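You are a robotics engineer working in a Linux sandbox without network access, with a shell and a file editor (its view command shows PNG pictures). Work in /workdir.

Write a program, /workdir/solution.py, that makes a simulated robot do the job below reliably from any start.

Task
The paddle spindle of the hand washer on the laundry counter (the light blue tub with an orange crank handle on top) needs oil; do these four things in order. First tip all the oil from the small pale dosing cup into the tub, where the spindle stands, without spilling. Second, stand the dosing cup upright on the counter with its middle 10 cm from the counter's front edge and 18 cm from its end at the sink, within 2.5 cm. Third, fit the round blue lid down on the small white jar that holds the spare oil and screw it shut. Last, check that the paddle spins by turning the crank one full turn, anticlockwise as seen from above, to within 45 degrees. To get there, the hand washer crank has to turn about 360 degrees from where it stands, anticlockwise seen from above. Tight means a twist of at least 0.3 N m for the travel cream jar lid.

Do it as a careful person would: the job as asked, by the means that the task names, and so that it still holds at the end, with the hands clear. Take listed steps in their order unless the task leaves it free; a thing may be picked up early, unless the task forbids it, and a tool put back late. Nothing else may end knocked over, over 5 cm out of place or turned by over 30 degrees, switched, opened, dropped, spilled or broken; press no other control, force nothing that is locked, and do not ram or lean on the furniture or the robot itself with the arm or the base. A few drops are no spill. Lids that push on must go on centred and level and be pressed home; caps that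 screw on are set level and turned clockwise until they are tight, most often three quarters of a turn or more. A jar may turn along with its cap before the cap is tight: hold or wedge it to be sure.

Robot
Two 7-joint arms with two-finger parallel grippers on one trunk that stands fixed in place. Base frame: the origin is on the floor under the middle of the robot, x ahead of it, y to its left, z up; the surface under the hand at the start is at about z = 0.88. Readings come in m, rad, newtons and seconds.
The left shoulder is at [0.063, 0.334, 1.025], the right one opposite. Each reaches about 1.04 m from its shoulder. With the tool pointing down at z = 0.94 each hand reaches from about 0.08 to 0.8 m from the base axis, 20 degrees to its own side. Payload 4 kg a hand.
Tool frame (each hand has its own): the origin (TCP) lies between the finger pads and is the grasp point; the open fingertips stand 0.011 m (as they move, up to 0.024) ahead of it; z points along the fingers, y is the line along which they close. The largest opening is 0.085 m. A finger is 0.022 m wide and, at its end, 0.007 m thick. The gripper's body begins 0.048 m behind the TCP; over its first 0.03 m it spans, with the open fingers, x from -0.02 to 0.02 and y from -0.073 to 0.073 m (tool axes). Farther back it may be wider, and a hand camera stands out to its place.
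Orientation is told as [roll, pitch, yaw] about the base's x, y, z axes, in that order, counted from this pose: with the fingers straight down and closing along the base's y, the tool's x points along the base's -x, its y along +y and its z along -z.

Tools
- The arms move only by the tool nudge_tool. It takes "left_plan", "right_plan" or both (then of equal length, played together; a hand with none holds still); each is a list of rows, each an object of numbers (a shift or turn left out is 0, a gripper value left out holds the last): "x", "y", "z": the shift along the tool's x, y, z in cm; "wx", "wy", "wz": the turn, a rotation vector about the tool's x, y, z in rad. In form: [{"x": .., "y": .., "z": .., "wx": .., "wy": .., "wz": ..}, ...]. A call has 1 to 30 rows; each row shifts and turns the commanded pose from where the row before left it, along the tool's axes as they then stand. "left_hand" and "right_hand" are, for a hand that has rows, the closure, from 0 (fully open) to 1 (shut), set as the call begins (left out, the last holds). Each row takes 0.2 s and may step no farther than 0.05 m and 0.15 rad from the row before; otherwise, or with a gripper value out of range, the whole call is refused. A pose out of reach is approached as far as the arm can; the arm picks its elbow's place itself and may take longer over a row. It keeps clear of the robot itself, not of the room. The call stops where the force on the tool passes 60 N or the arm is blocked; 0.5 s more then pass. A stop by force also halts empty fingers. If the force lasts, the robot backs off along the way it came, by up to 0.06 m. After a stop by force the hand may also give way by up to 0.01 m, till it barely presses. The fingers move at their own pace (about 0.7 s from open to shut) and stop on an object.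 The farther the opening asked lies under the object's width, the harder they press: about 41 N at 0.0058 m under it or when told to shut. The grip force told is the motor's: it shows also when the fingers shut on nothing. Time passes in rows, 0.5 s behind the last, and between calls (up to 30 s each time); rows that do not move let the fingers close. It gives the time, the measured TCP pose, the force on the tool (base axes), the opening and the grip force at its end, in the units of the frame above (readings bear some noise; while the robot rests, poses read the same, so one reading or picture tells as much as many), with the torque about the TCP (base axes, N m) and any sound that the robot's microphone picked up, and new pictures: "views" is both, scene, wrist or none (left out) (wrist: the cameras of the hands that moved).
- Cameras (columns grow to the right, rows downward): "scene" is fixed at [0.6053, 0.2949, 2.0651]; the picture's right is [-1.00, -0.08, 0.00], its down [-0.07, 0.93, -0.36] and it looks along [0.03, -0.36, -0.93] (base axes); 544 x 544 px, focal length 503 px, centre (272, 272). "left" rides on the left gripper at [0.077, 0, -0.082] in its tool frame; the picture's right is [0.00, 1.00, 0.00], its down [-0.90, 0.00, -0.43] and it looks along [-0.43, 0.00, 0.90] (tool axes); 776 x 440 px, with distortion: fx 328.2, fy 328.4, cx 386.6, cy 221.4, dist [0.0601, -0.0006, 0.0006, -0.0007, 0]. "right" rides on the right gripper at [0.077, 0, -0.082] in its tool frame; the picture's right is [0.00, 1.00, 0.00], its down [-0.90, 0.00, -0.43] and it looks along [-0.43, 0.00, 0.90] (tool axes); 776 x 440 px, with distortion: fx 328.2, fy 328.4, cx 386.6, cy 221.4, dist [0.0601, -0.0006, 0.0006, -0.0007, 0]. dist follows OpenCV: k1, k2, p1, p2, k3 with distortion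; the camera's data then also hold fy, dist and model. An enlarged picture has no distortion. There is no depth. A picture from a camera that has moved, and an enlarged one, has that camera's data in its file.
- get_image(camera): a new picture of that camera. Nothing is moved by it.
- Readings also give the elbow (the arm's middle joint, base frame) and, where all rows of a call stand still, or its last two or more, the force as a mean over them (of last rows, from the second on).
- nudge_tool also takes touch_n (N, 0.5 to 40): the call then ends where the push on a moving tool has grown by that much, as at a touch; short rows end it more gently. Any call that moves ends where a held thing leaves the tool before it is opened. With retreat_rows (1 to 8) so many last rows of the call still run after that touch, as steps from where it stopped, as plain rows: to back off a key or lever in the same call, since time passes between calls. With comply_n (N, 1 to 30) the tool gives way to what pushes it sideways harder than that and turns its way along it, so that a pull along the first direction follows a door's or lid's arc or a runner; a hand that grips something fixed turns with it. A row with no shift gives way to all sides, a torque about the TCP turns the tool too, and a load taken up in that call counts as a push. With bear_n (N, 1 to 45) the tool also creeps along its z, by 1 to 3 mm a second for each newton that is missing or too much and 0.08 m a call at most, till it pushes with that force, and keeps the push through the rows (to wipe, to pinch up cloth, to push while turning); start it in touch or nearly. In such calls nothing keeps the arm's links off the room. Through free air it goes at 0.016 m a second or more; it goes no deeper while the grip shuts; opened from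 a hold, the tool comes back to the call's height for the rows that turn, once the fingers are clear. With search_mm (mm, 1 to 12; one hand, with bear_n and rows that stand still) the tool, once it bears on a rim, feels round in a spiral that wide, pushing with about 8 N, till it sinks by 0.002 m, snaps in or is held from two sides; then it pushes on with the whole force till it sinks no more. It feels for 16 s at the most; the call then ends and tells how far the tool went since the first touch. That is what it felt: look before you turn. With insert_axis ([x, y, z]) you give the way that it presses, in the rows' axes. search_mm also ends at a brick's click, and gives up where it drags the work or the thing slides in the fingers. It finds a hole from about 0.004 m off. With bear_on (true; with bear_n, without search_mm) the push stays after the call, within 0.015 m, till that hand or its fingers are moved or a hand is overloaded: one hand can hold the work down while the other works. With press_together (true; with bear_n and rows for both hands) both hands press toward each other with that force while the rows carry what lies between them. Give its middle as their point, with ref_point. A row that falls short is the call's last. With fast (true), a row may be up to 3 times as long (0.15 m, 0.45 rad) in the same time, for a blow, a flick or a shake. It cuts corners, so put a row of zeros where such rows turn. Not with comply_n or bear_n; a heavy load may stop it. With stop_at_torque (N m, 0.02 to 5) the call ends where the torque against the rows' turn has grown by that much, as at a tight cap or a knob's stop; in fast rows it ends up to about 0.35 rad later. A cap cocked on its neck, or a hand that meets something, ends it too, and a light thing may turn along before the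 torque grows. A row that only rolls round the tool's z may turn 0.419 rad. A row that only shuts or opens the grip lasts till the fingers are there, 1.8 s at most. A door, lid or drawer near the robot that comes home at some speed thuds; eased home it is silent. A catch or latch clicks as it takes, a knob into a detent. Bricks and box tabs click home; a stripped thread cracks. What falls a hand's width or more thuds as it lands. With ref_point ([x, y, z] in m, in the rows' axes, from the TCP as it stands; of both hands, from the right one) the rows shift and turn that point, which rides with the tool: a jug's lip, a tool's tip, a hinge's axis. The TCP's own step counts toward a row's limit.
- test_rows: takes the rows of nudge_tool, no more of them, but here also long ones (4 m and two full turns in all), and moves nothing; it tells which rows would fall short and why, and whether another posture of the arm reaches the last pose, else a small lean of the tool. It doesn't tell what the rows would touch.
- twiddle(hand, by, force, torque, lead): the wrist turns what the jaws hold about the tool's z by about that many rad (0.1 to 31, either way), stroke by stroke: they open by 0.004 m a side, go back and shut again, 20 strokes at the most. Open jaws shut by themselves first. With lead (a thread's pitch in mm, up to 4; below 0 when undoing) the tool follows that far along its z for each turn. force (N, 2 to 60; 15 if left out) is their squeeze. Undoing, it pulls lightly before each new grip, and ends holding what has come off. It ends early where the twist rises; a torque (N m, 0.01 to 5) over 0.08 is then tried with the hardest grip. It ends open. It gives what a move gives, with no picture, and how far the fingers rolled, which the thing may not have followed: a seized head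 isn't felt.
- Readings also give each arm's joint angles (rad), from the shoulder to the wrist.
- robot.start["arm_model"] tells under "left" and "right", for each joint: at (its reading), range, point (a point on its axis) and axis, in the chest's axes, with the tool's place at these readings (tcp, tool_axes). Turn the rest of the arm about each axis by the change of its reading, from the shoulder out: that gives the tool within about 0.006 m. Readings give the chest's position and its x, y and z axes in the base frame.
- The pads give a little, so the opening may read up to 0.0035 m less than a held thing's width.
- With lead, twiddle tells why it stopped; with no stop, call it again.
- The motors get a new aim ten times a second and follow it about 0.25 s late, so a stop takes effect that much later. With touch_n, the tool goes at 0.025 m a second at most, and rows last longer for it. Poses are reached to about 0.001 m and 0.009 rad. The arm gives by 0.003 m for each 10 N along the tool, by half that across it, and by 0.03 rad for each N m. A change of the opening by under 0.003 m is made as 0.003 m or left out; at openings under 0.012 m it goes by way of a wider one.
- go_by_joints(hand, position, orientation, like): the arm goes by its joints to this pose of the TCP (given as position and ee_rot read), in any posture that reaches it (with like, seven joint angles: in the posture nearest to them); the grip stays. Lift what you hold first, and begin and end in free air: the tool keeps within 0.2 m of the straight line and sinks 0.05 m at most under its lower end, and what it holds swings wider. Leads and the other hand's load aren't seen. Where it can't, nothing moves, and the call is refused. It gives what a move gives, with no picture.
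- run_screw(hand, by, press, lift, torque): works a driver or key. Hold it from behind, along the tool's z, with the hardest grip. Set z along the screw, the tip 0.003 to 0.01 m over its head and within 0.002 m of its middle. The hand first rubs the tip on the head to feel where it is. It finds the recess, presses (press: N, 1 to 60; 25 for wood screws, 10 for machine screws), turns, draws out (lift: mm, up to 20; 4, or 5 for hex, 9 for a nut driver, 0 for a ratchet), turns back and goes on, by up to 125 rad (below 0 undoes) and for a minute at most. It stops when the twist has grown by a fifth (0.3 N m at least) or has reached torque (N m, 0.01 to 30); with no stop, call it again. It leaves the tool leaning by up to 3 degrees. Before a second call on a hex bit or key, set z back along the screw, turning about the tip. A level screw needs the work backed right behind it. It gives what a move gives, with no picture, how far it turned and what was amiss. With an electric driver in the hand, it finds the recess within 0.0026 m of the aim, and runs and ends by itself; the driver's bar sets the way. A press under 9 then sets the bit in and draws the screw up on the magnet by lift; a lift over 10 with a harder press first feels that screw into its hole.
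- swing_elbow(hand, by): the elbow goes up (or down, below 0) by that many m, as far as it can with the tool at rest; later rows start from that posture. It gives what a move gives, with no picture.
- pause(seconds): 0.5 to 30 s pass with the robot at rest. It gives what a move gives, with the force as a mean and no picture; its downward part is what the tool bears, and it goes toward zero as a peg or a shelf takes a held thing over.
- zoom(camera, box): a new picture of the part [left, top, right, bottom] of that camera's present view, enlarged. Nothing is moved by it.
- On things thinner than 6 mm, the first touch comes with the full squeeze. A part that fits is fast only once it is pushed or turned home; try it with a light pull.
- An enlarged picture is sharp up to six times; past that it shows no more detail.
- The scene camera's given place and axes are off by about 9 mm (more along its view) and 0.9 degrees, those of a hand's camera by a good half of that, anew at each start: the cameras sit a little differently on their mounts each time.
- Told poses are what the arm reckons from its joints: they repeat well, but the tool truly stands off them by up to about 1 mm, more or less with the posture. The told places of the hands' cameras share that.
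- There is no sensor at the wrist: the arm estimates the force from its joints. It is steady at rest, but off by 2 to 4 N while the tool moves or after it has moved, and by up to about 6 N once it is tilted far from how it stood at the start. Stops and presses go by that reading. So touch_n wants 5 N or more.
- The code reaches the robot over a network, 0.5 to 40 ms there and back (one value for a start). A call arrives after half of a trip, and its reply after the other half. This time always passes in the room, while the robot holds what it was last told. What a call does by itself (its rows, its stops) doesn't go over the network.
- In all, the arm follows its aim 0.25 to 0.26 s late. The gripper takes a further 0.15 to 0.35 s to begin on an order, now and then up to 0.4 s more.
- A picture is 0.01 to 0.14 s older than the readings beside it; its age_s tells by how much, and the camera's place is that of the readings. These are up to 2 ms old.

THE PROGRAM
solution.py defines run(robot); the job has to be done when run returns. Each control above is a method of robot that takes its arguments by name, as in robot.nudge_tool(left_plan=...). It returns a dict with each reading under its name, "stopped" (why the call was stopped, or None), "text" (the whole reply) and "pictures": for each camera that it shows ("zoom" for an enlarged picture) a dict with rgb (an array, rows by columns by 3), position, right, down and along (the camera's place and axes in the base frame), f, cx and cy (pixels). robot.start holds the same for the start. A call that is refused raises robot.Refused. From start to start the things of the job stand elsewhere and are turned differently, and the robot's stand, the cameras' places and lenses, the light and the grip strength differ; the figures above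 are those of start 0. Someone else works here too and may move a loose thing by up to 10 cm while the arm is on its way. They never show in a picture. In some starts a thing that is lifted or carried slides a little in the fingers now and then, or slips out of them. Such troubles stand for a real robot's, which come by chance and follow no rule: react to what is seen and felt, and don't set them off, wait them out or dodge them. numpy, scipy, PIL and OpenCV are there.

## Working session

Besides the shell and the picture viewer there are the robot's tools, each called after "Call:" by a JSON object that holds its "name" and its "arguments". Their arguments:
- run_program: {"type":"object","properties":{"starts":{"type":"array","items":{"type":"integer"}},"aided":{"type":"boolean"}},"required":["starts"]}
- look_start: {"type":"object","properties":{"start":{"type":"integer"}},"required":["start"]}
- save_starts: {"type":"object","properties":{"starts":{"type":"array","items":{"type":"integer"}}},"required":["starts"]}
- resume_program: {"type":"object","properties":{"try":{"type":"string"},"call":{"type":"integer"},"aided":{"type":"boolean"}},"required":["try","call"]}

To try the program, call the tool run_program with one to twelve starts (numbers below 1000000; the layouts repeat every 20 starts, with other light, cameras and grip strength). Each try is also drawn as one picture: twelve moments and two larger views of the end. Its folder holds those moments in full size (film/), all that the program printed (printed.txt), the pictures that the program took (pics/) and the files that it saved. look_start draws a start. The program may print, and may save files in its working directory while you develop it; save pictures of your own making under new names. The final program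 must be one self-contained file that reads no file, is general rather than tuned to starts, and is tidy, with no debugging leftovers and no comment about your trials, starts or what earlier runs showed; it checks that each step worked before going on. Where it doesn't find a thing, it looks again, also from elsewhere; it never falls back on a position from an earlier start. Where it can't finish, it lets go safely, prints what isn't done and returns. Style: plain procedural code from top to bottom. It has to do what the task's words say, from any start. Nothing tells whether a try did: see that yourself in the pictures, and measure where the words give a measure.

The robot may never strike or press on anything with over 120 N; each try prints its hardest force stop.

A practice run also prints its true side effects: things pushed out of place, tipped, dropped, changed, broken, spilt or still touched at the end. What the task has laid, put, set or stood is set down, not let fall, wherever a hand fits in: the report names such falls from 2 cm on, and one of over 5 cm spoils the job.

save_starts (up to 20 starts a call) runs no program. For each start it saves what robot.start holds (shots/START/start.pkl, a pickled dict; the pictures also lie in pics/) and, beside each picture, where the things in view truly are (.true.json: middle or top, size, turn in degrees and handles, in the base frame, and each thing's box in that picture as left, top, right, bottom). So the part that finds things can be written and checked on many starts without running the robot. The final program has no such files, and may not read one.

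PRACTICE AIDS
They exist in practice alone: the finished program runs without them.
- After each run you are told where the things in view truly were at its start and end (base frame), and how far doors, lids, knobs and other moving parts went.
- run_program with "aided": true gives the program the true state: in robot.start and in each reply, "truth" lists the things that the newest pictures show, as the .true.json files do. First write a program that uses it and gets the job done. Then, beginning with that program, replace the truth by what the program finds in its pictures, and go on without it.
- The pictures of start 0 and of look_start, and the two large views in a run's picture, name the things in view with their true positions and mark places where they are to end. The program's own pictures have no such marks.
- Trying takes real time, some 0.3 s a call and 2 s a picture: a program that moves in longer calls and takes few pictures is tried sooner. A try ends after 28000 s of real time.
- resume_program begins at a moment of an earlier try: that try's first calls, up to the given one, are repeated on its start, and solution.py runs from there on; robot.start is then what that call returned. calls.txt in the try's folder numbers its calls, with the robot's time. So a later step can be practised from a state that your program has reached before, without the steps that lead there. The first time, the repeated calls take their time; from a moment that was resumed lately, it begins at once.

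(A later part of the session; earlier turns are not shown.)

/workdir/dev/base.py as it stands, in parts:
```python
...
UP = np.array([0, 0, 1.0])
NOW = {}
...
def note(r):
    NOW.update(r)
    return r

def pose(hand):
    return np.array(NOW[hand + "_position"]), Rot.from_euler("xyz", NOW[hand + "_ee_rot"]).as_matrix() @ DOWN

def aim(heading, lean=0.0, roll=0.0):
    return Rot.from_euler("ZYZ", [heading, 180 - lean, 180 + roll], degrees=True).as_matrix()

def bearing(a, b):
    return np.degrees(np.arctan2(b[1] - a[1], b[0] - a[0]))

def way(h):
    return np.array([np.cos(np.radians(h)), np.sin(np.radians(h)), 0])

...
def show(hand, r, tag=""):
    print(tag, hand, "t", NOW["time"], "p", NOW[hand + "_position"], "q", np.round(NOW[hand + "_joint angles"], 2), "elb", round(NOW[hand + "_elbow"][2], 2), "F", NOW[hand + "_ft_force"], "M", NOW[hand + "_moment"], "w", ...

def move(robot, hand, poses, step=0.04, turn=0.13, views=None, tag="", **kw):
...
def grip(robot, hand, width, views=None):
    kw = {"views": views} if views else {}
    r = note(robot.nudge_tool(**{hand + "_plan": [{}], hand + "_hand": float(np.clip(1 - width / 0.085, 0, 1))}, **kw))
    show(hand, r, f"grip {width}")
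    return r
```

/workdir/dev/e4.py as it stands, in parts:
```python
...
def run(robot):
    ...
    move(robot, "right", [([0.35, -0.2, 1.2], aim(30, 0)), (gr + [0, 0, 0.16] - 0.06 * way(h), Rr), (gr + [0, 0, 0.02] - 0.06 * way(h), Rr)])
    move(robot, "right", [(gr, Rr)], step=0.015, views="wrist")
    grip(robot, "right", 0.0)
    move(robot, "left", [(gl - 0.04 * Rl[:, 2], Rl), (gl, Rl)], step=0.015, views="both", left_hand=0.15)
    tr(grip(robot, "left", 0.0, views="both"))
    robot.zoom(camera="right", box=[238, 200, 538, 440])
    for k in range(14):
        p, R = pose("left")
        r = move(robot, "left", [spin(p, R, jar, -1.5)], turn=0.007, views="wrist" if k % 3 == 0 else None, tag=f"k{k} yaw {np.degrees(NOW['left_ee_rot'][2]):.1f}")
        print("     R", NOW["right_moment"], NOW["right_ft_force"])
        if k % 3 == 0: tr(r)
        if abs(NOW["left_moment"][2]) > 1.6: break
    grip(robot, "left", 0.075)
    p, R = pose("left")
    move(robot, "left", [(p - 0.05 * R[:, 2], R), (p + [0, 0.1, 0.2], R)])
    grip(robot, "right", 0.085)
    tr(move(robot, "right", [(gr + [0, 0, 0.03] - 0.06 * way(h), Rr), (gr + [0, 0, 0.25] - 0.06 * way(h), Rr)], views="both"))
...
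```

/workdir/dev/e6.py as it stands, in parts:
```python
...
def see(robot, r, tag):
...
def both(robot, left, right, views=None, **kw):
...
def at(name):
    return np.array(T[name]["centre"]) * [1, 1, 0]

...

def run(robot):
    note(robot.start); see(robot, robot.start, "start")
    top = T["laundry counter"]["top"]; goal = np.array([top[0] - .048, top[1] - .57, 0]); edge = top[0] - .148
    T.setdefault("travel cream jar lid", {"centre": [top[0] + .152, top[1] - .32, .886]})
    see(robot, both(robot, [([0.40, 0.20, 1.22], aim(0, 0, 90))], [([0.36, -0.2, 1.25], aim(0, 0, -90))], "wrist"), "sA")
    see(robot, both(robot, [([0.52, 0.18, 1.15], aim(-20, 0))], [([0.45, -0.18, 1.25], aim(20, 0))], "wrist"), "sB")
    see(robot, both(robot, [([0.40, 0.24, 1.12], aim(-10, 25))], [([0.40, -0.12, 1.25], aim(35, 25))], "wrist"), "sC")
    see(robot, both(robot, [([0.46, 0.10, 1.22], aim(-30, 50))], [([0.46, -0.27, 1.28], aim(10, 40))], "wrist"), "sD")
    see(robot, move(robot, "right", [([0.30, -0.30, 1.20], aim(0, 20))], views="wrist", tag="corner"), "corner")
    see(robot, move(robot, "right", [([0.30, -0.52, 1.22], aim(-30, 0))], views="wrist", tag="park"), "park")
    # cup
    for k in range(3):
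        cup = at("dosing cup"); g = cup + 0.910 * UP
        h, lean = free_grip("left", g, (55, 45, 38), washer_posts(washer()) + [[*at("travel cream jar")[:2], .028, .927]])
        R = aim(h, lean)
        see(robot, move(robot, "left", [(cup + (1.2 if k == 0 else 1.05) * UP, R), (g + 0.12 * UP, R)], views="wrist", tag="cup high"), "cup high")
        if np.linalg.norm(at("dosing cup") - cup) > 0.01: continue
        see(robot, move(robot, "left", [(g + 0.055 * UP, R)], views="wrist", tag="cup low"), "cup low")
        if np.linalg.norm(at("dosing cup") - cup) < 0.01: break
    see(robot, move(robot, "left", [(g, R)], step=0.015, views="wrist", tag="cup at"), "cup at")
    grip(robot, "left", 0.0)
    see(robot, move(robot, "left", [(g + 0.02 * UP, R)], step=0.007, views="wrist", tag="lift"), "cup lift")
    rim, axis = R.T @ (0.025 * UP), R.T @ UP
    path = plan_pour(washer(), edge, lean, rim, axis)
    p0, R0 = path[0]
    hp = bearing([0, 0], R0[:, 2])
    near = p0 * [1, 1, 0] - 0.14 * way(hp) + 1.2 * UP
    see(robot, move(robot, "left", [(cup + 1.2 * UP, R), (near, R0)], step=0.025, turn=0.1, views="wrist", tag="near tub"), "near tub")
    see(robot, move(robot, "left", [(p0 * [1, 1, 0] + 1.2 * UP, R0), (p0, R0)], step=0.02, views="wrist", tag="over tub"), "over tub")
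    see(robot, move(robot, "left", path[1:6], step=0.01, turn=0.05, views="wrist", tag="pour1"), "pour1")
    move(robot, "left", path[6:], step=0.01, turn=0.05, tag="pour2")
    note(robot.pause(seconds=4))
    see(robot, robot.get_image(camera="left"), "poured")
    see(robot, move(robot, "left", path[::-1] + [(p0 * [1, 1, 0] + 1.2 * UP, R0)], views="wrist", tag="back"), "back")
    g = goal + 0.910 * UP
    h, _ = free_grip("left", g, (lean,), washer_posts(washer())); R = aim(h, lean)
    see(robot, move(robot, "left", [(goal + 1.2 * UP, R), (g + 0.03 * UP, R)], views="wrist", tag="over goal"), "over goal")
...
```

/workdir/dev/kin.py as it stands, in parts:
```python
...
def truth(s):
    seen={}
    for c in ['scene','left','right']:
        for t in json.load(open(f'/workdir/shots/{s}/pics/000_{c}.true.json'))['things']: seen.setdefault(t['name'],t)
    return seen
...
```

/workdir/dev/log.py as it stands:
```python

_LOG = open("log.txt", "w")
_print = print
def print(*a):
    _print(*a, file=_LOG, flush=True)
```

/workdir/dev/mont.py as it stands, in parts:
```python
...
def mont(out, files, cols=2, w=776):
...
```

```bash
cd /workdir; cat > dev/data.py <<'E'
import json, glob, os, numpy as np, cv2
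def pic(png):
    c = json.load(open(png.replace('.png', '.json')))
    c = {k: (np.array(v) if isinstance(v, list) else v) for k, v in c.items()}
    c['rgb'] = cv2.imread(png)[..., ::-1].copy(); c['file'] = png
    return c
def shots(run):
    """list of dict(tag, files{cam:png}, truth (accumulated), hands)"""
    js = {f: json.load(open(f)) for f in sorted(glob.glob(run + '/pics/*.json')) if not f.endswith('.true.json')}
    out, T, used = [], {}, set()
    for l in open(run + '/truth.jsonl'):
        e = json.loads(l); files = {}
        for cam, p in e['cams'].items():
            for f, c in js.items():
                if f not in used and f.endswith('_' + cam + '.json') and np.abs(np.array(c['position']) - p).max() < 2e-4:
                    files[cam] = f.replace('.json', '.png'); used.add(f); break
        for t in e['truth'] or []: T[t['name']] = t
        out.append(dict(tag=e['tag'], files=files, truth=dict(T), seen=[t['name'] for t in e['truth'] or []], hands=e['hands']))
    return out
def f(run, tag, cam='left', k=0):
    return [s for s in shots(run) if s['tag'] == tag][k]['files'][cam]
if __name__ == '__main__':
    import sys
    from mont import mont
    a = sys.argv
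    files = []
    for spec in a[4:]:
        r, tag, *rest = spec.split(':')
        files.append(f('/workdir/runs/' + r, tag, rest[0] if rest else 'left', int(rest[1]) if len(rest) > 1 else 0))
    mont(a[1], files, int(a[2]), int(a[3]))
E
cd dev; python data.py /tmp/m.png 2 776 "008_start9:cup high" "008_start15:cup high" "008_start9:cup lift" "008_start15:cup lift" "008_start9:cup set" "008_start15:cup set"; cat ../runs/008_start9/pics/009_left.json
```

```text
{"position": [0.4807, 0.079, 1.1388], "right": [-0.5151, -0.8571, 0.0042], "down": [-0.7467, 0.4462, -0.4934], "along": [0.421, -0.2573, -0.8698], "f": 328.2, "cx": 386.6, "cy": 221.4, "fy": 328.4, "dist": [0.0601, -0.0006, 0.0006, -0.0007, 0], "model": "radial", "age_s": 0.022}
```

View /tmp/m.png

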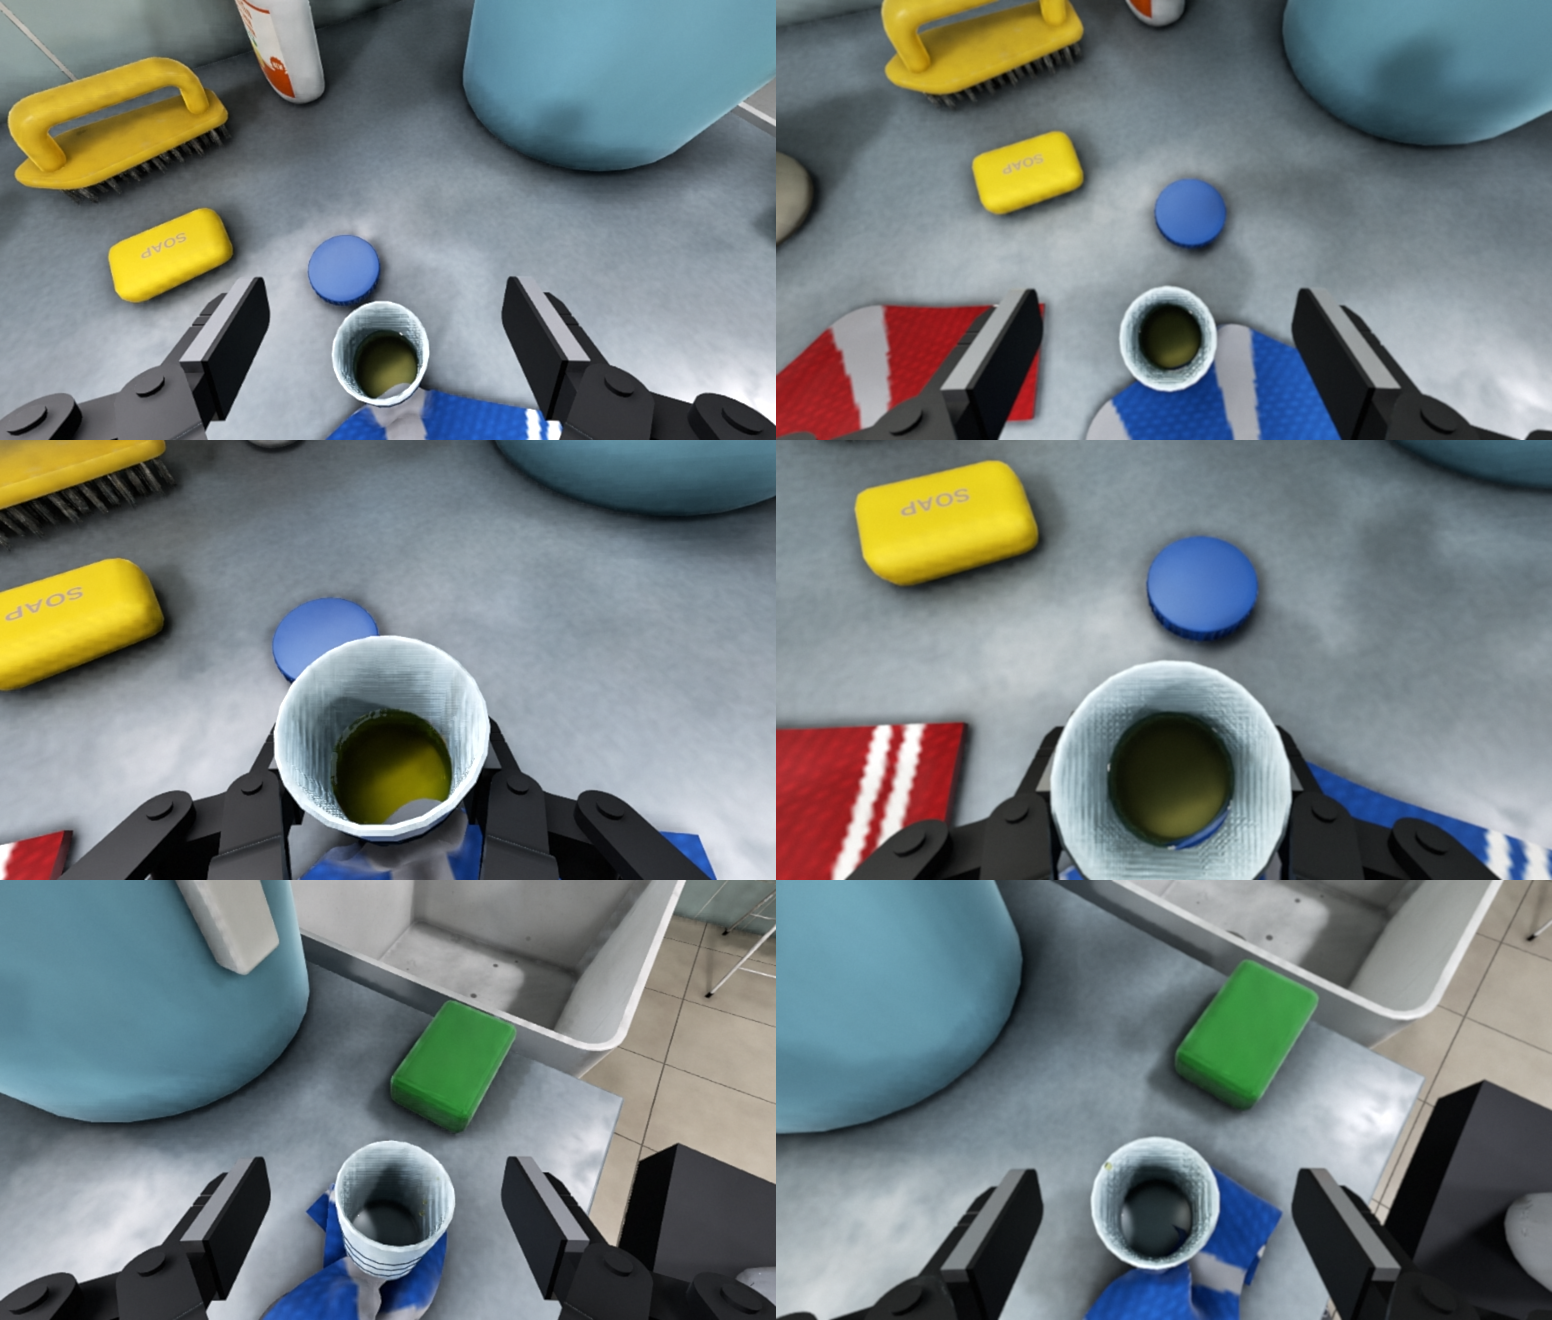

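```bash
cd /workdir; python - <<'E'
s=open('dev/e6.py').read()
s=s[:s.index('def run(robot):')]+'''
def run(robot):
    note(robot.start); see(robot, robot.start, "start")
    both(robot, [([0.40, 0.20, 1.22], aim(0, 0, 90)), ([0.45, 0.25, 1.15], aim(-40, 20))], [([0.36, -0.2, 1.25], aim(0, 0, -90)), ([0.38, -0.12, 1.15], aim(40, 25))])
    cup = at("dosing cup"); g = cup + 0.910 * UP
    sock = at("blue sock")
    pin = cup + 0.052 * way(bearing(cup, sock) + 25)
    Rr = aim(60, 40); tip = pin + 0.895 * UP - 0.024 * Rr[:, 2]
    see(robot, move(robot, "right", [(tip + 0.1 * UP, Rr)], views="wrist", tag="pin high", right_hand=1.0), "pin high")
    move(robot, "right", [(tip + 0.01 * UP, Rr)], tag="pin low")
    move(robot, "right", [(tip - 0.015 * UP, Rr)], step=0.002, touch_n=8, tag="pin")
    p, _ = pose("right")
    see(robot, move(robot, "right", [(p - 0.004 * UP, Rr)], views="wrist", tag="press"), "press")
    R = aim(-85, 50)
    move(robot, "left", [(g + 0.12 * UP - 0.04 * way(-85), R)], tag="cup high")
    see(robot, move(robot, "left", [(g + 0.01 * UP - 0.04 * way(-85), R), (g, R)], step=0.015, views="wrist", tag="cup at", touch_n=10), "cup at")
    grip(robot, "left", 0.0)
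    d = way(bearing(pin, cup))
    for k in range(1, 9):
        r = move(robot, "left", [(g + 0.006 * k * UP + 0.005 * k * d, R)], step=0.003, tag="pull", views="wrist" if k % 2 == 0 else None)
        see(robot, r, "pull")
        print("     right F", NOW["right_ft_force"], T["blue sock"]["centre"], T["blue sock"]["top_z"], T["dosing cup"]["tilt"])
    see(robot, robot.get_image(camera="right"), "freed")
    p, _ = pose("right")
    see(robot, move(robot, "right", [(p + 0.05 * UP - 0.05 * way(60), Rr)], views="wrist", tag="unpin"), "unpin")
    see(robot, move(robot, "left", [(pose("left")[0] + 0.12 * UP, R)], views="wrist", tag="up"), "up")
    see(robot, robot.get_image(camera="right"), "end")
    print(T["blue sock"])
'''
open('dev/e7.py','w').write(s)
E
cat dev/base.py dev/log.py dev/plan.py dev/e7.py > solution.py
```

```text
(no output)
```

Call:
{"name": "run_program", "arguments": {"starts": [8,9,15], "aided": true}}

```text
start 8: the program ran to its end; ended at 35 s after 20 calls; force stops 0; side effects: sock blue was pushed out of place; dose cup is still touched; picture: runs/009_start8/film.png
truly, at the start (base frame, m): dosing cup middle [0.498, 0.119, 0.911], turned 109.0 degrees; hand washer middle [0.655, -0.18, 0.98], turned -29.0 degrees; laundry counter top [0.428, 0.43, 0.88], turned -90.0 degrees; travel cream jar middle [0.423, 0.375, 0.903], turned -86.0 degrees; hand washer crank middle [0.642, -0.203, 1.028], turned to 0.0 degrees (shut 0.0, open 360.0); blue sock middle [0.429, 0.136, 0.883], its own corners [[0.477, 0.21, 0.883], [0.419, 0.235, 0.883], [0.354, 0.065, 0.883], [0.414, 0.022, 0.883]], 100% lying open; scouring sponge middle [0.4, -0.27, 0.896]; travel cream jar lid middle [0.58, 0.11, 0.886], turned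 90.0 degrees
truly, at the end (base frame, m): dosing cup middle [0.54, 0.126, 1.085], turned 108.0 degrees; hand washer middle [0.655, -0.18, 0.98], turned -29.0 degrees; laundry counter top [0.428, 0.43, 0.88], turned -90.0 degrees; travel cream jar middle [0.423, 0.375, 0.903], turned -86.0 degrees; hand washer crank middle [0.642, -0.203, 1.028], turned to 0.0 degrees (shut 0.0, open 360.0); blue sock middle [0.527, 0.132, 0.99], its own corners [[0.556, 0.163, 0.989], [0.522, 0.153, 0.937], [0.533, 0.112, 0.924], [0.591, 0.095, 0.967]], 20% lying open; travel cream jar lid middle [0.58, 0.11, 0.886], turned 90.0 degrees; laundry soap bar middle [0.66, 0.22, 0.893], turned 90.0 degrees; red sock middle [0.536, 0.354, 0.883], its own corners [[0.557, 0.442, 0.883], [0.494, 0.444, 0.883], [0.486, 0.264, 0.883], [0.555, 0.239, 0.883]], 100% lying open; scrubbing brush middle [0.78, 0.217, 0.922], turned 95.0 degrees; mould remover spray middle [0.83, 0.05, 1.015], turned -180.0 degrees; scouring sponge middle [0.4, -0.27, 0.896]
truly, parts that move: hand washer crank turns from 0 (shut) to 360 (open) degrees: 0 at the start, 0 to 0 on the way, 0 at the end; top middle laundry counter drawer slides from 0 (shut) to 380 (open) mm: 0 at the start, 0 to 0 on the way, 0 at the end

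start 9: the program ran to its end; ended at 34 s after 20 calls; force stops 0; side effects: sock blue was pushed out of place; dose cup is still touched; picture: runs/009_start9/film.png
truly, at the start (base frame, m): dosing cup middle [0.502, 0.068, 0.911], turned -159.0 degrees; hand washer middle [0.636, -0.259, 0.98], turned 92.0 degrees; laundry counter top [0.428, 0.38, 0.88], turned -90.0 degrees; travel cream jar middle [0.392, 0.233, 0.903], turned 114.0 degrees; hand washer crank middle [0.663, -0.258, 1.028], turned to -0.0 degrees (shut 0.0, open 360.0); blue sock middle [0.429, 0.084, 0.883], its own corners [[0.479, 0.158, 0.883], [0.42, 0.182, 0.883], [0.352, 0.019, 0.883], [0.409, -0.028, 0.883]], 100% lying open; scouring sponge middle [0.4, -0.32, 0.896]; travel cream jar lid middle [0.58, 0.06, 0.886], turned 90.0 degrees; red sock middle [0.536, 0.304, 0.883], its own corners [[0.557, 0.392, 0.883], [0.494, 0.394, 0.883], [0.486, 0.214, 0.883], [0.555, 0.189, 0.883]], 100% lying open
truly, at the end (base frame, m): dosing cup middle [0.544, 0.076, 1.082], turned -157.0 degrees; hand washer middle [0.636, -0.259, 0.98], turned 92.0 degrees; laundry counter top [0.428, 0.38, 0.88], turned -90.0 degrees; travel cream jar middle [0.392, 0.233, 0.903], turned 114.0 degrees; hand washer crank middle [0.663, -0.258, 1.028], turned to -0.0 degrees (shut 0.0, open 360.0); blue sock middle [0.52, 0.087, 0.989], its own corners [[0.556, 0.129, 0.996], [0.548, 0.104, 0.939], [0.487, 0.09, 0.928], [0.546, 0.049, 0.948]], 21% lying open; travel cream jar lid middle [0.58, 0.06, 0.886], turned 90.0 degrees; laundry soap bar middle [0.66, 0.17, 0.893], turned 90.0 degrees; red sock middle [0.536, 0.304, 0.883], its own corners [[0.557, 0.392, 0.883], [0.494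, 0.394, 0.883], [0.486, 0.214, 0.883], [0.555, 0.189, 0.883]], 100% lying open; scrubbing brush middle [0.78, 0.167, 0.922], turned 95.0 degrees; mould remover spray middle [0.83, 0.0, 1.015], turned -180.0 degrees; scouring sponge middle [0.4, -0.32, 0.896]
truly, parts that move: hand washer crank turns from 0 (shut) to 360 (open) degrees: -0 at the start, -0 to -0 on the way, -0 at the end; top middle laundry counter drawer slides from 0 (shut) to 380 (open) mm: 0 at the start, 0 to 0 on the way, 0 at the end

start 15: the program ran to its end; ended at 35 s after 20 calls; force stops 0; side effects: sock blue was pushed out of place; dose cup is still touched; picture: runs/009_start15/film.png
truly, at the start (base frame, m): dosing cup middle [0.499, 0.162, 0.909], turned -49.0 degrees; hand washer middle [0.665, -0.163, 0.98], turned 166.0 degrees; laundry counter top [0.428, 0.43, 0.88], turned -90.0 degrees; travel cream jar middle [0.304, 0.348, 0.903], turned -17.0 degrees; hand washer crank middle [0.672, -0.137, 1.028], turned to 0.0 degrees (shut 0.0, open 360.0); scouring sponge middle [0.4, -0.27, 0.896]; blue sock middle [0.428, 0.135, 0.883], its own corners [[0.477, 0.21, 0.883], [0.419, 0.234, 0.883], [0.35, 0.068, 0.883], [0.407, 0.021, 0.883]], 100% lying open
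truly, at the end (base frame, m): dosing cup middle [0.53, 0.187, 1.076], turned -55.0 degrees; hand washer middle [0.665, -0.163, 0.98], turned 166.0 degrees; laundry counter top [0.428, 0.43, 0.88], turned -90.0 degrees; travel cream jar middle [0.304, 0.348, 0.903], turned -17.0 degrees; hand washer crank middle [0.672, -0.137, 1.028], turned to 0.0 degrees (shut 0.0, open 360.0); blue sock middle [0.514, 0.178, 0.982], its own corners [[0.533, 0.211, 1.025], [0.524, 0.2, 0.964], [0.498, 0.169, 0.896], [0.569, 0.173, 0.915]], 19% lying open; travel cream jar lid middle [0.58, 0.11, 0.886], turned 90.0 degrees; laundry soap bar middle [0.66, 0.22, 0.893], turned 90.0 degrees; red sock middle [0.536, 0.354, 0.883], its own corners [[0.557, 0.442, 0.883], [0.494, 0.444, 0.883], [0.486, 0.265, 0.883], [0.555, 0.239, 0.883]], 100% lying open; scrubbing brush middle [0.78, 0.217, 0.922], turned 95.0 degrees; scouring sponge middle [0.4, -0.27, 0.896]; mould remover spray middle [0.83, 0.05, 1.015], turned -180.0 degrees; canvas shoe middle [0.7, 0.53, 0.943], turned 98.0 degrees
truly, parts that move: hand washer crank turns from 0 (shut) to 360 (open) degrees: 0 at the start, 0 to 0 on the way, 0 at the end; top middle laundry counter drawer slides from 0 (shut) to 380 (open) mm: 0 at the start, 0 to 0 on the way, 0 at the end
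```

```bash
cd /workdir; for s in 8 9 15; do echo == $s; grep -v "MOVED\|^both" runs/009_start$s/log.txt | sed -e 's/q \[[^]]*\]//; s/M \[[^]]*\]//; s/elb [0-9.]*//' | cut -c1-130; done;  cd dev; python data.py /tmp/m.png 3 520 "009_start8:press:right" "009_start9:press:right" "009_start15:press:right" "009_start8:freed:right" "009_start9:freed:right" "009_start15:freed:right" "009_start8:end:right" "009_start9:end:right" "009_start15:end:right"
```

```text
== 8
pin high err 2.0mm 0.6deg right t 6.9 p [0.4408, 0.0947, 1.0125]   F [0.5, 0.5, -1.7]  w 0.0 20.3 
pin low err 1.7mm 0.2deg right t 8.1 p [0.438, 0.0965, 0.924]   F [-0.6, 0.0, -0.7]  w 0.0 19.4 
pin err 8.8mm 0.2deg right t 11.0 p [0.4399, 0.096, 0.9072]   F [-1.4, 1.4, 1.8]  w 0.0 20.4 stopped in row 12 (right hand): the f
press err 3.5mm 0.1deg right t 11.7 p [0.4399, 0.0961, 0.9067]   F [-2.1, -0.5, 6.4]  w 0.0 20.2 
cup high err 0.6mm 0.2deg left t 13.9 p [0.4951, 0.1589, 1.0298]   F [0.7, -2.4, 0.4]  w 0.0851 0.0 
cup at err 2.4mm 0.4deg left t 20.6 p [0.4979, 0.1211, 0.9111]   F [0.6, 1.6, 2.7]  w 0.0861 0.5 
grip 0.0 left t 22.7 p [0.4968, 0.1185, 0.9104]   F [0.1, -1.8, 0.6]  w 0.052 23.7 
pull err 0.5mm 0.2deg left t 24.0 p [0.5033, 0.1202, 0.9159]   F [-2.0, -2.4, -0.3]  w 0.052 23.8 
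     right F [-0.7, -0.2, 6.1] [0.432, 0.135, 0.883] 0.899 6
pull err 1.3mm 0.4deg left t 25.1 p [0.5069, 0.1205, 0.9212]   F [-5.1, -3.6, -1.8]  w 0.052 24.4 
     right F [2.2, 1.0, 4.5] [0.434, 0.133, 0.884] 0.905 6
pull err 2.5mm 0.2deg left t 26.4 p [0.511, 0.1207, 0.9267]   F [-6.6, -4.3, -2.9]  w 0.052 23.9 
     right F [4.4, 1.9, 4.8] [0.438, 0.133, 0.885] 0.91 6
pull err 1.0mm 0.4deg left t 27.8 p [0.5182, 0.1236, 0.9344]   F [-5.4, -3.4, -2.6]  w 0.052 23.8 
     right F [3.2, 0.9, 4.8] [0.447, 0.134, 0.886] 0.918 6
pull err 0.6mm 0.4deg left t 28.9 p [0.522, 0.1237, 0.9397]   F [-5.1, -3.7, -4.1]  w 0.052 24.1 
     right F [2.7, 0.9, 5.8] [0.453, 0.135, 0.887] 0.923 6
pull err 0.8mm 0.2deg left t 30.1 p [0.528, 0.1247, 0.9465]   F [-5.6, -3.8, -4.6]  w 0.052 23.9 
     right F [2.5, 1.7, 5.0] [0.458, 0.136, 0.89] 0.931 6
pull err 0.8mm 0.3deg left t 31.2 p [0.5319, 0.1261, 0.9514]   F [-5.5, -3.6, -4.5]  w 0.052 23.5 
     right F [2.1, 1.5, 6.4] [0.463, 0.136, 0.891] 0.935 6
pull err 0.5mm 0.2deg left t 32.3 p [0.5377, 0.1268, 0.9581]   F [-4.9, -3.3, -4.9]  w 0.052 23.3 
     right F [2.4, 0.6, 4.7] [0.47, 0.137, 0.893] 0.942 6
unpin err 5.8mm 0.7deg right t 33.3 p [0.4156, 0.0524, 0.9525]   F [0.0, 1.4, -0.2]  w 0.0 19.9 
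up err 1.4mm 0.2deg left t 34.5 p [0.5393, 0.1281, 1.0813]   F [0.3, -2.5, -0.6]  w 0.0509 21.1 
{'name': 'blue sock', 'centre': [0.527, 0.132, 0.99], 'corners': [[0.481, 0.12, 1.002], [0.592, 0.097, 0.967], [0.558, 0.167, 0.97
== 9
pin high err 1.8mm 0.7deg right t 6.8 p [0.4425, 0.0435, 1.0119]   F [0.1, -1.4, 0.3]  w 0.0 20.7 
pin low err 1.2mm 0.4deg right t 8.2 p [0.4446, 0.0435, 0.9238]   F [0.1, 0.1, 0.2]  w 0.0 21.5 
pin err 10.2mm 0.5deg right t 10.9 p [0.4442, 0.0441, 0.9085]   F [0.0, -0.6, 2.8]  w 0.0 20.8 stopped in row 11 (right hand): the
press err 3.6mm 0.4deg right t 11.7 p [0.4442, 0.0444, 0.9081]   F [-0.5, -0.4, 7.5]  w 0.0 20.7 
cup high err 0.7mm 0.3deg left t 13.9 p [0.4989, 0.1075, 1.0305]   F [-0.8, -1.1, 1.6]  w 0.0852 0.1 
cup at err 2.3mm 0.2deg left t 20.4 p [0.5025, 0.0701, 0.9107]   F [-1.2, 2.0, 3.2]  w 0.0857 0.7 
grip 0.0 left t 22.3 p [0.5012, 0.0689, 0.9103]   F [-1.0, -1.5, 2.9]  w 0.0516 34.4 
pull err 1.1mm 0.2deg left t 23.4 p [0.5071, 0.0683, 0.9152]   F [-1.6, -1.1, 1.4]  w 0.0516 34.4 
     right F [-0.5, -2.4, 7.8] [0.433, 0.083, 0.883] 0.895 5
pull err 1.2mm 0.4deg left t 24.6 p [0.5114, 0.0695, 0.9211]   F [-3.5, -1.3, 0.6]  w 0.0516 33.9 
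     right F [0.5, -1.1, 8.3] [0.436, 0.081, 0.884] 0.902 5
pull err 2.7mm 0.6deg left t 25.7 p [0.5143, 0.0705, 0.9269]   F [-5.6, -3.0, -1.9]  w 0.0516 34.8 
     right F [2.4, 0.6, 6.6] [0.439, 0.08, 0.885] 0.909 5
pull err 0.7mm 0.4deg left t 27.1 p [0.5221, 0.0723, 0.9336]   F [-4.2, -4.3, -2.3]  w 0.0516 34.3 
     right F [2.2, 1.1, 7.8] [0.447, 0.082, 0.886] 0.916 4
pull err 0.5mm 0.1deg left t 28.2 p [0.526, 0.0732, 0.94]   F [-7.6, -2.0, -2.5]  w 0.0516 34.2 
     right F [3.6, 1.4, 6.4] [0.451, 0.082, 0.888] 0.922 4
pull err 1.7mm 0.3deg left t 29.4 p [0.5323, 0.0753, 0.9472]   F [-3.2, -2.1, -0.4]  w 0.0516 34.0 
     right F [3.5, 0.1, 7.1] [0.458, 0.084, 0.89] 0.929 4
pull err 2.8mm 0.4deg left t 30.5 p [0.5349, 0.0748, 0.9496]   F [-6.4, -3.6, -2.7]  w 0.0516 34.4 
     right F [4.6, 0.5, 7.2] [0.46, 0.084, 0.89] 0.932 5
pull err 1.1mm 0.3deg left t 31.9 p [0.5416, 0.0765, 0.9589]   F [-5.8, -3.6, -2.3]  w 0.0516 34.5 
     right F [3.8, 0.4, 8.4] [0.469, 0.085, 0.893] 0.941 5
unpin err 5.2mm 0.5deg right t 33.0 p [0.4199, 0.0002, 0.954]   F [-0.7, -1.6, 0.4]  w 0.0 20.9 
up err 0.7mm 0.2deg left t 34.4 p [0.5443, 0.0787, 1.0822]   F [-0.3, -1.5, 1.3]  w 0.0516 34.2 
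{'name': 'blue sock', 'centre': [0.52, 0.088, 0.989], 'corners': [[0.478, 0.092, 0.96], [0.546, 0.051, 0.948], [0.563, 0.132, 0.97
== 15
pin high err 1.0mm 0.3deg right t 6.9 p [0.4558, 0.1116, 1.0128]   F [0.2, -2.1, 1.0]  w 0.0 22.1 
pin low err 0.9mm 0.4deg right t 8.1 p [0.4547, 0.1109, 0.9241]   F [0.4, -2.2, 0.8]  w 0.0 22.0 
pin err 9.6mm 0.3deg right t 11.3 p [0.4555, 0.1119, 0.908]   F [0.6, -1.4, 1.9]  w 0.0 22.0 stopped in row 13 (right hand): the f
press err 3.6mm 0.4deg right t 12.0 p [0.4556, 0.1121, 0.9076]   F [1.1, -1.3, 6.3]  w 0.0 22.4 
cup high err 0.8mm 0.2deg left t 14.2 p [0.4962, 0.2014, 1.0302]   F [-1.7, -2.4, 0.7]  w 0.0851 0.0 
cup at err 0.6mm 0.3deg left t 20.8 p [0.4991, 0.162, 0.9094]   F [-0.9, -1.0, 0.7]  w 0.0851 0.0 
grip 0.0 left t 22.6 p [0.4994, 0.1621, 0.9103]   F [-1.4, -1.9, 0.9]  w 0.0536 27.8 
pull err 0.9mm 0.3deg left t 24.5 p [0.5022, 0.166, 0.9153]   F [-1.0, -3.2, -0.9]  w 0.0532 30.2 
     right F [1.2, -0.9, 6.2] [0.43, 0.135, 0.883] 0.891 7
pull err 1.2mm 0.4deg left t 25.6 p [0.5056, 0.168, 0.9221]   F [-3.0, -4.1, -1.9]  w 0.0532 29.4 
     right F [1.6, -0.5, 6.0] [0.433, 0.134, 0.884] 0.897 7
pull err 1.5mm 0.5deg left t 26.7 p [0.5083, 0.1719, 0.9275]   F [-4.0, -5.8, -2.4]  w 0.0532 29.2 
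     right F [3.1, 1.3, 7.0] [0.436, 0.134, 0.884] 0.903 7
pull err 1.4mm 0.2deg left t 28.1 p [0.5121, 0.1752, 0.9341]   F [-4.6, -6.8, -4.3]  w 0.0532 29.9 
     right F [4.8, 2.2, 6.9] [0.442, 0.133, 0.885] 0.909 7
pull err 1.0mm 0.3deg left t 29.2 p [0.5167, 0.1807, 0.9395]   F [-4.5, -5.7, -3.6]  w 0.0532 29.5 
     right F [3.8, 0.8, 7.2] [0.447, 0.136, 0.887] 0.915 7
pull err 0.8mm 0.3deg left t 30.3 p [0.5194, 0.1831, 0.9455]   F [-4.6, -6.4, -4.7]  w 0.0532 29.3 
     right F [4.2, 1.3, 6.6] [0.451, 0.138, 0.889] 0.921 7
pull err 1.2mm 0.4deg left t 31.4 p [0.5233, 0.1881, 0.9527]   F [-5.2, -6.2, -5.0]  w 0.0532 29.8 
     right F [4.5, -0.1, 5.5] [0.457, 0.143, 0.891] 0.928 7
pull err 1.3mm 0.2deg left t 32.6 p [0.5273, 0.1896, 0.9574]   F [-4.9, -6.0, -4.6]  w 0.0532 29.4 
     right F [4.7, 0.4, 6.9] [0.461, 0.145, 0.892] 0.933 7
unpin err 4.7mm 1.0deg right t 34.3 p [0.4309, 0.069, 0.9547]   F [1.1, -2.2, -0.8]  w 0.0 22.2 
up err 0.5mm 0.2deg left t 35.4 p [0.529, 0.1921, 1.0791]   F [-1.3, -1.9, -0.4]  w 0.0525 27.8 
{'name': 'blue sock', 'centre': [0.514, 0.179, 0.982], 'corners': [[0.467, 0.183, 0.997], [0.469, 0.17, 0.994], [0.569, 0.175, 0.9
```

View /tmp/m.png

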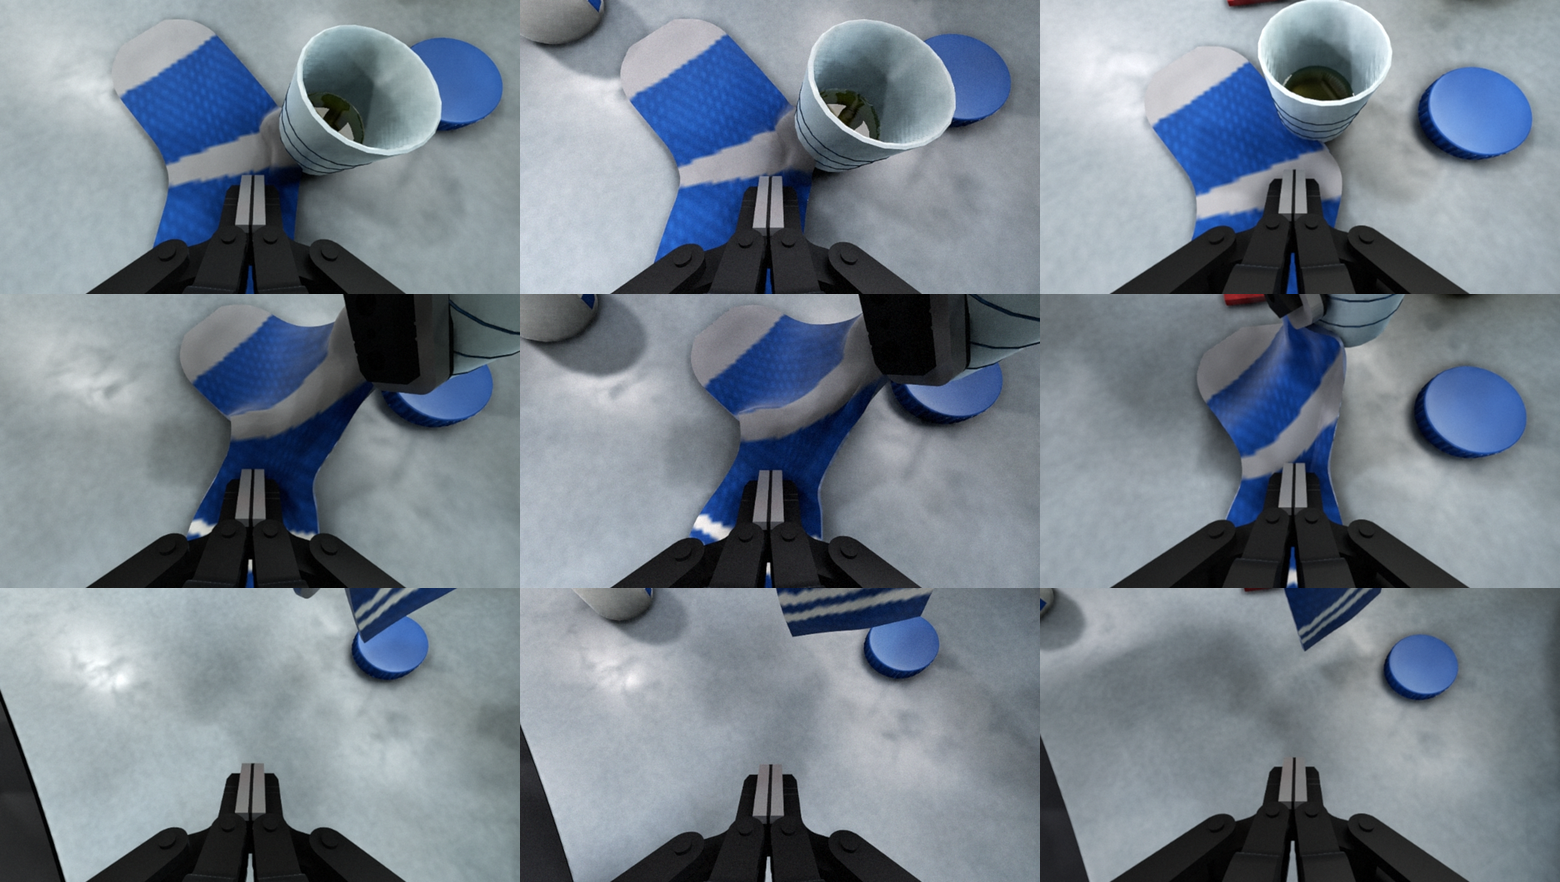

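```bash
cd /workdir; python - <<'E'
s=open('dev/e7.py').read()
s=s.replace('''    see(robot, move(robot, "right", [(p - 0.004 * UP, Rr)], views="wrist", tag="press"), "press")
''','''    for k in range(10):
        s = Rr.T @ (-0.3 * UP)
        r = note(robot.nudge_tool(right_plan=[dict(x=s[0], y=s[1], z=s[2])])); show("right", r, "press")
        if NOW["right_ft_force"][2] > 30: break
    see(robot, robot.get_image(camera="right"), "press")
''')
s=s.replace("range(1, 9)","range(1, 10)").replace("g + 0.006 * k * UP + 0.005 * k * d","g + 0.004 * k * UP + 0.005 * k * d").replace('views="wrist" if k % 2 == 0 else None','views="wrist" if k % 3 == 0 else None')
open('dev/e7.py','w').write(s)
E
cat dev/base.py dev/log.py dev/plan.py dev/e7.py > solution.py
```

```text
(no output)
```

Call:
{"name": "run_program", "arguments": {"starts": [9,15], "aided": true}}

```text
start 9: the program ran to its end; ended at 40 s after 27 calls; force stops 0; side effects: sock blue was pushed out of place; dose cup is still touched; picture: runs/010_start9/film.png
truly, at the start (base frame, m): dosing cup middle [0.502, 0.068, 0.911], turned -159.0 degrees; hand washer middle [0.636, -0.259, 0.98], turned 92.0 degrees; laundry counter top [0.428, 0.38, 0.88], turned -90.0 degrees; travel cream jar middle [0.392, 0.233, 0.903], turned 114.0 degrees; hand washer crank middle [0.663, -0.258, 1.028], turned to -0.0 degrees (shut 0.0, open 360.0); blue sock middle [0.429, 0.084, 0.883], its own corners [[0.479, 0.158, 0.883], [0.42, 0.182, 0.883], [0.352, 0.019, 0.883], [0.409, -0.028, 0.883]], 100% lying open; scouring sponge middle [0.4, -0.32, 0.896]; travel cream jar lid middle [0.58, 0.06, 0.886], turned 90.0 degrees; red sock middle [0.536, 0.304, 0.883], its own corners [[0.557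, 0.392, 0.883], [0.494, 0.394, 0.883], [0.486, 0.214, 0.883], [0.555, 0.189, 0.883]], 100% lying open
truly, at the end (base frame, m): dosing cup middle [0.558, 0.084, 1.076], turned -157.0 degrees; hand washer middle [0.636, -0.259, 0.98], turned 92.0 degrees; laundry counter top [0.428, 0.38, 0.88], turned -90.0 degrees; travel cream jar middle [0.392, 0.233, 0.903], turned 114.0 degrees; hand washer crank middle [0.663, -0.258, 1.028], turned to -0.0 degrees (shut 0.0, open 360.0); blue sock middle [0.535, 0.084, 0.98], its own corners [[0.578, 0.084, 0.977], [0.54, 0.088, 0.928], [0.52, 0.081, 0.915], [0.563, 0.033, 0.948]], 16% lying open; travel cream jar lid middle [0.58, 0.06, 0.886], turned 90.0 degrees; laundry soap bar middle [0.66, 0.17, 0.893], turned 90.0 degrees; scrubbing brush middle [0.78, 0.167, 0.922], turned 95.0 degrees; red sock middle [0.536, 0.304, 0.883], its own corners [[0.557, 0.392, 0.883], [0.494, 0.394, 0.883], [0.486, 0.214, 0.883], [0.555, 0.189, 0.883]], 100% lying open; mould remover spray middle [0.83, 0.0, 1.015], turned -180.0 degrees; scouring sponge middle [0.4, -0.32, 0.896]
truly, parts that move: hand washer crank turns from 0 (shut) to 360 (open) degrees: -0 at the start, -0 to -0 on the way, -0 at the end; top middle laundry counter drawer slides from 0 (shut) to 380 (open) mm: 0 at the start, 0 to 0 on the way, 0 at the end

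start 15: the program ran to its end; ended at 42 s after 29 calls; force stops 0; side effects: sock blue was pushed out of place; dose cup is still touched; picture: runs/010_start15/film.png
truly, at the start (base frame, m): dosing cup middle [0.499, 0.162, 0.909], turned -49.0 degrees; hand washer middle [0.665, -0.163, 0.98], turned 166.0 degrees; laundry counter top [0.428, 0.43, 0.88], turned -90.0 degrees; travel cream jar middle [0.304, 0.348, 0.903], turned -17.0 degrees; hand washer crank middle [0.672, -0.137, 1.028], turned to 0.0 degrees (shut 0.0, open 360.0); scouring sponge middle [0.4, -0.27, 0.896]; blue sock middle [0.428, 0.135, 0.883], its own corners [[0.477, 0.21, 0.883], [0.419, 0.234, 0.883], [0.35, 0.068, 0.883], [0.407, 0.021, 0.883]], 100% lying open
truly, at the end (base frame, m): dosing cup middle [0.541, 0.196, 1.071], turned -60.0 degrees; hand washer middle [0.665, -0.163, 0.98], turned 166.0 degrees; laundry counter top [0.428, 0.43, 0.88], turned -90.0 degrees; travel cream jar middle [0.304, 0.348, 0.903], turned -17.0 degrees; hand washer crank middle [0.672, -0.137, 1.028], turned to 0.0 degrees (shut 0.0, open 360.0); blue sock middle [0.515, 0.18, 0.979], its own corners [[0.537, 0.219, 1.019], [0.524, 0.209, 0.96], [0.487, 0.155, 0.898], [0.559, 0.17, 0.906]], 24% lying open; travel cream jar lid middle [0.58, 0.11, 0.886], turned 90.0 degrees; laundry soap bar middle [0.66, 0.22, 0.893], turned 90.0 degrees; red sock middle [0.536, 0.354, 0.883], its own corners [[0.557, 0.442, 0.883], [0.494, 0.444, 0.883], [0.486, 0.265, 0.883], [0.555, 0.239, 0.883]], 100% lying open; scrubbing brush middle [0.78, 0.217, 0.922], turned 95.0 degrees; mould remover spray middle [0.83, 0.05, 1.015], turned -180.0 degrees; scouring sponge middle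 [0.4, -0.27, 0.896]; canvas shoe middle [0.7, 0.53, 0.943], turned 98.0 degrees
truly, parts that move: hand washer crank turns from 0 (shut) to 360 (open) degrees: 0 at the start, 0 to 0 on the way, 0 at the end; top middle laundry counter drawer slides from 0 (shut) to 380 (open) mm: 0 at the start, 0 to 0 on the way, 0 at the end
```

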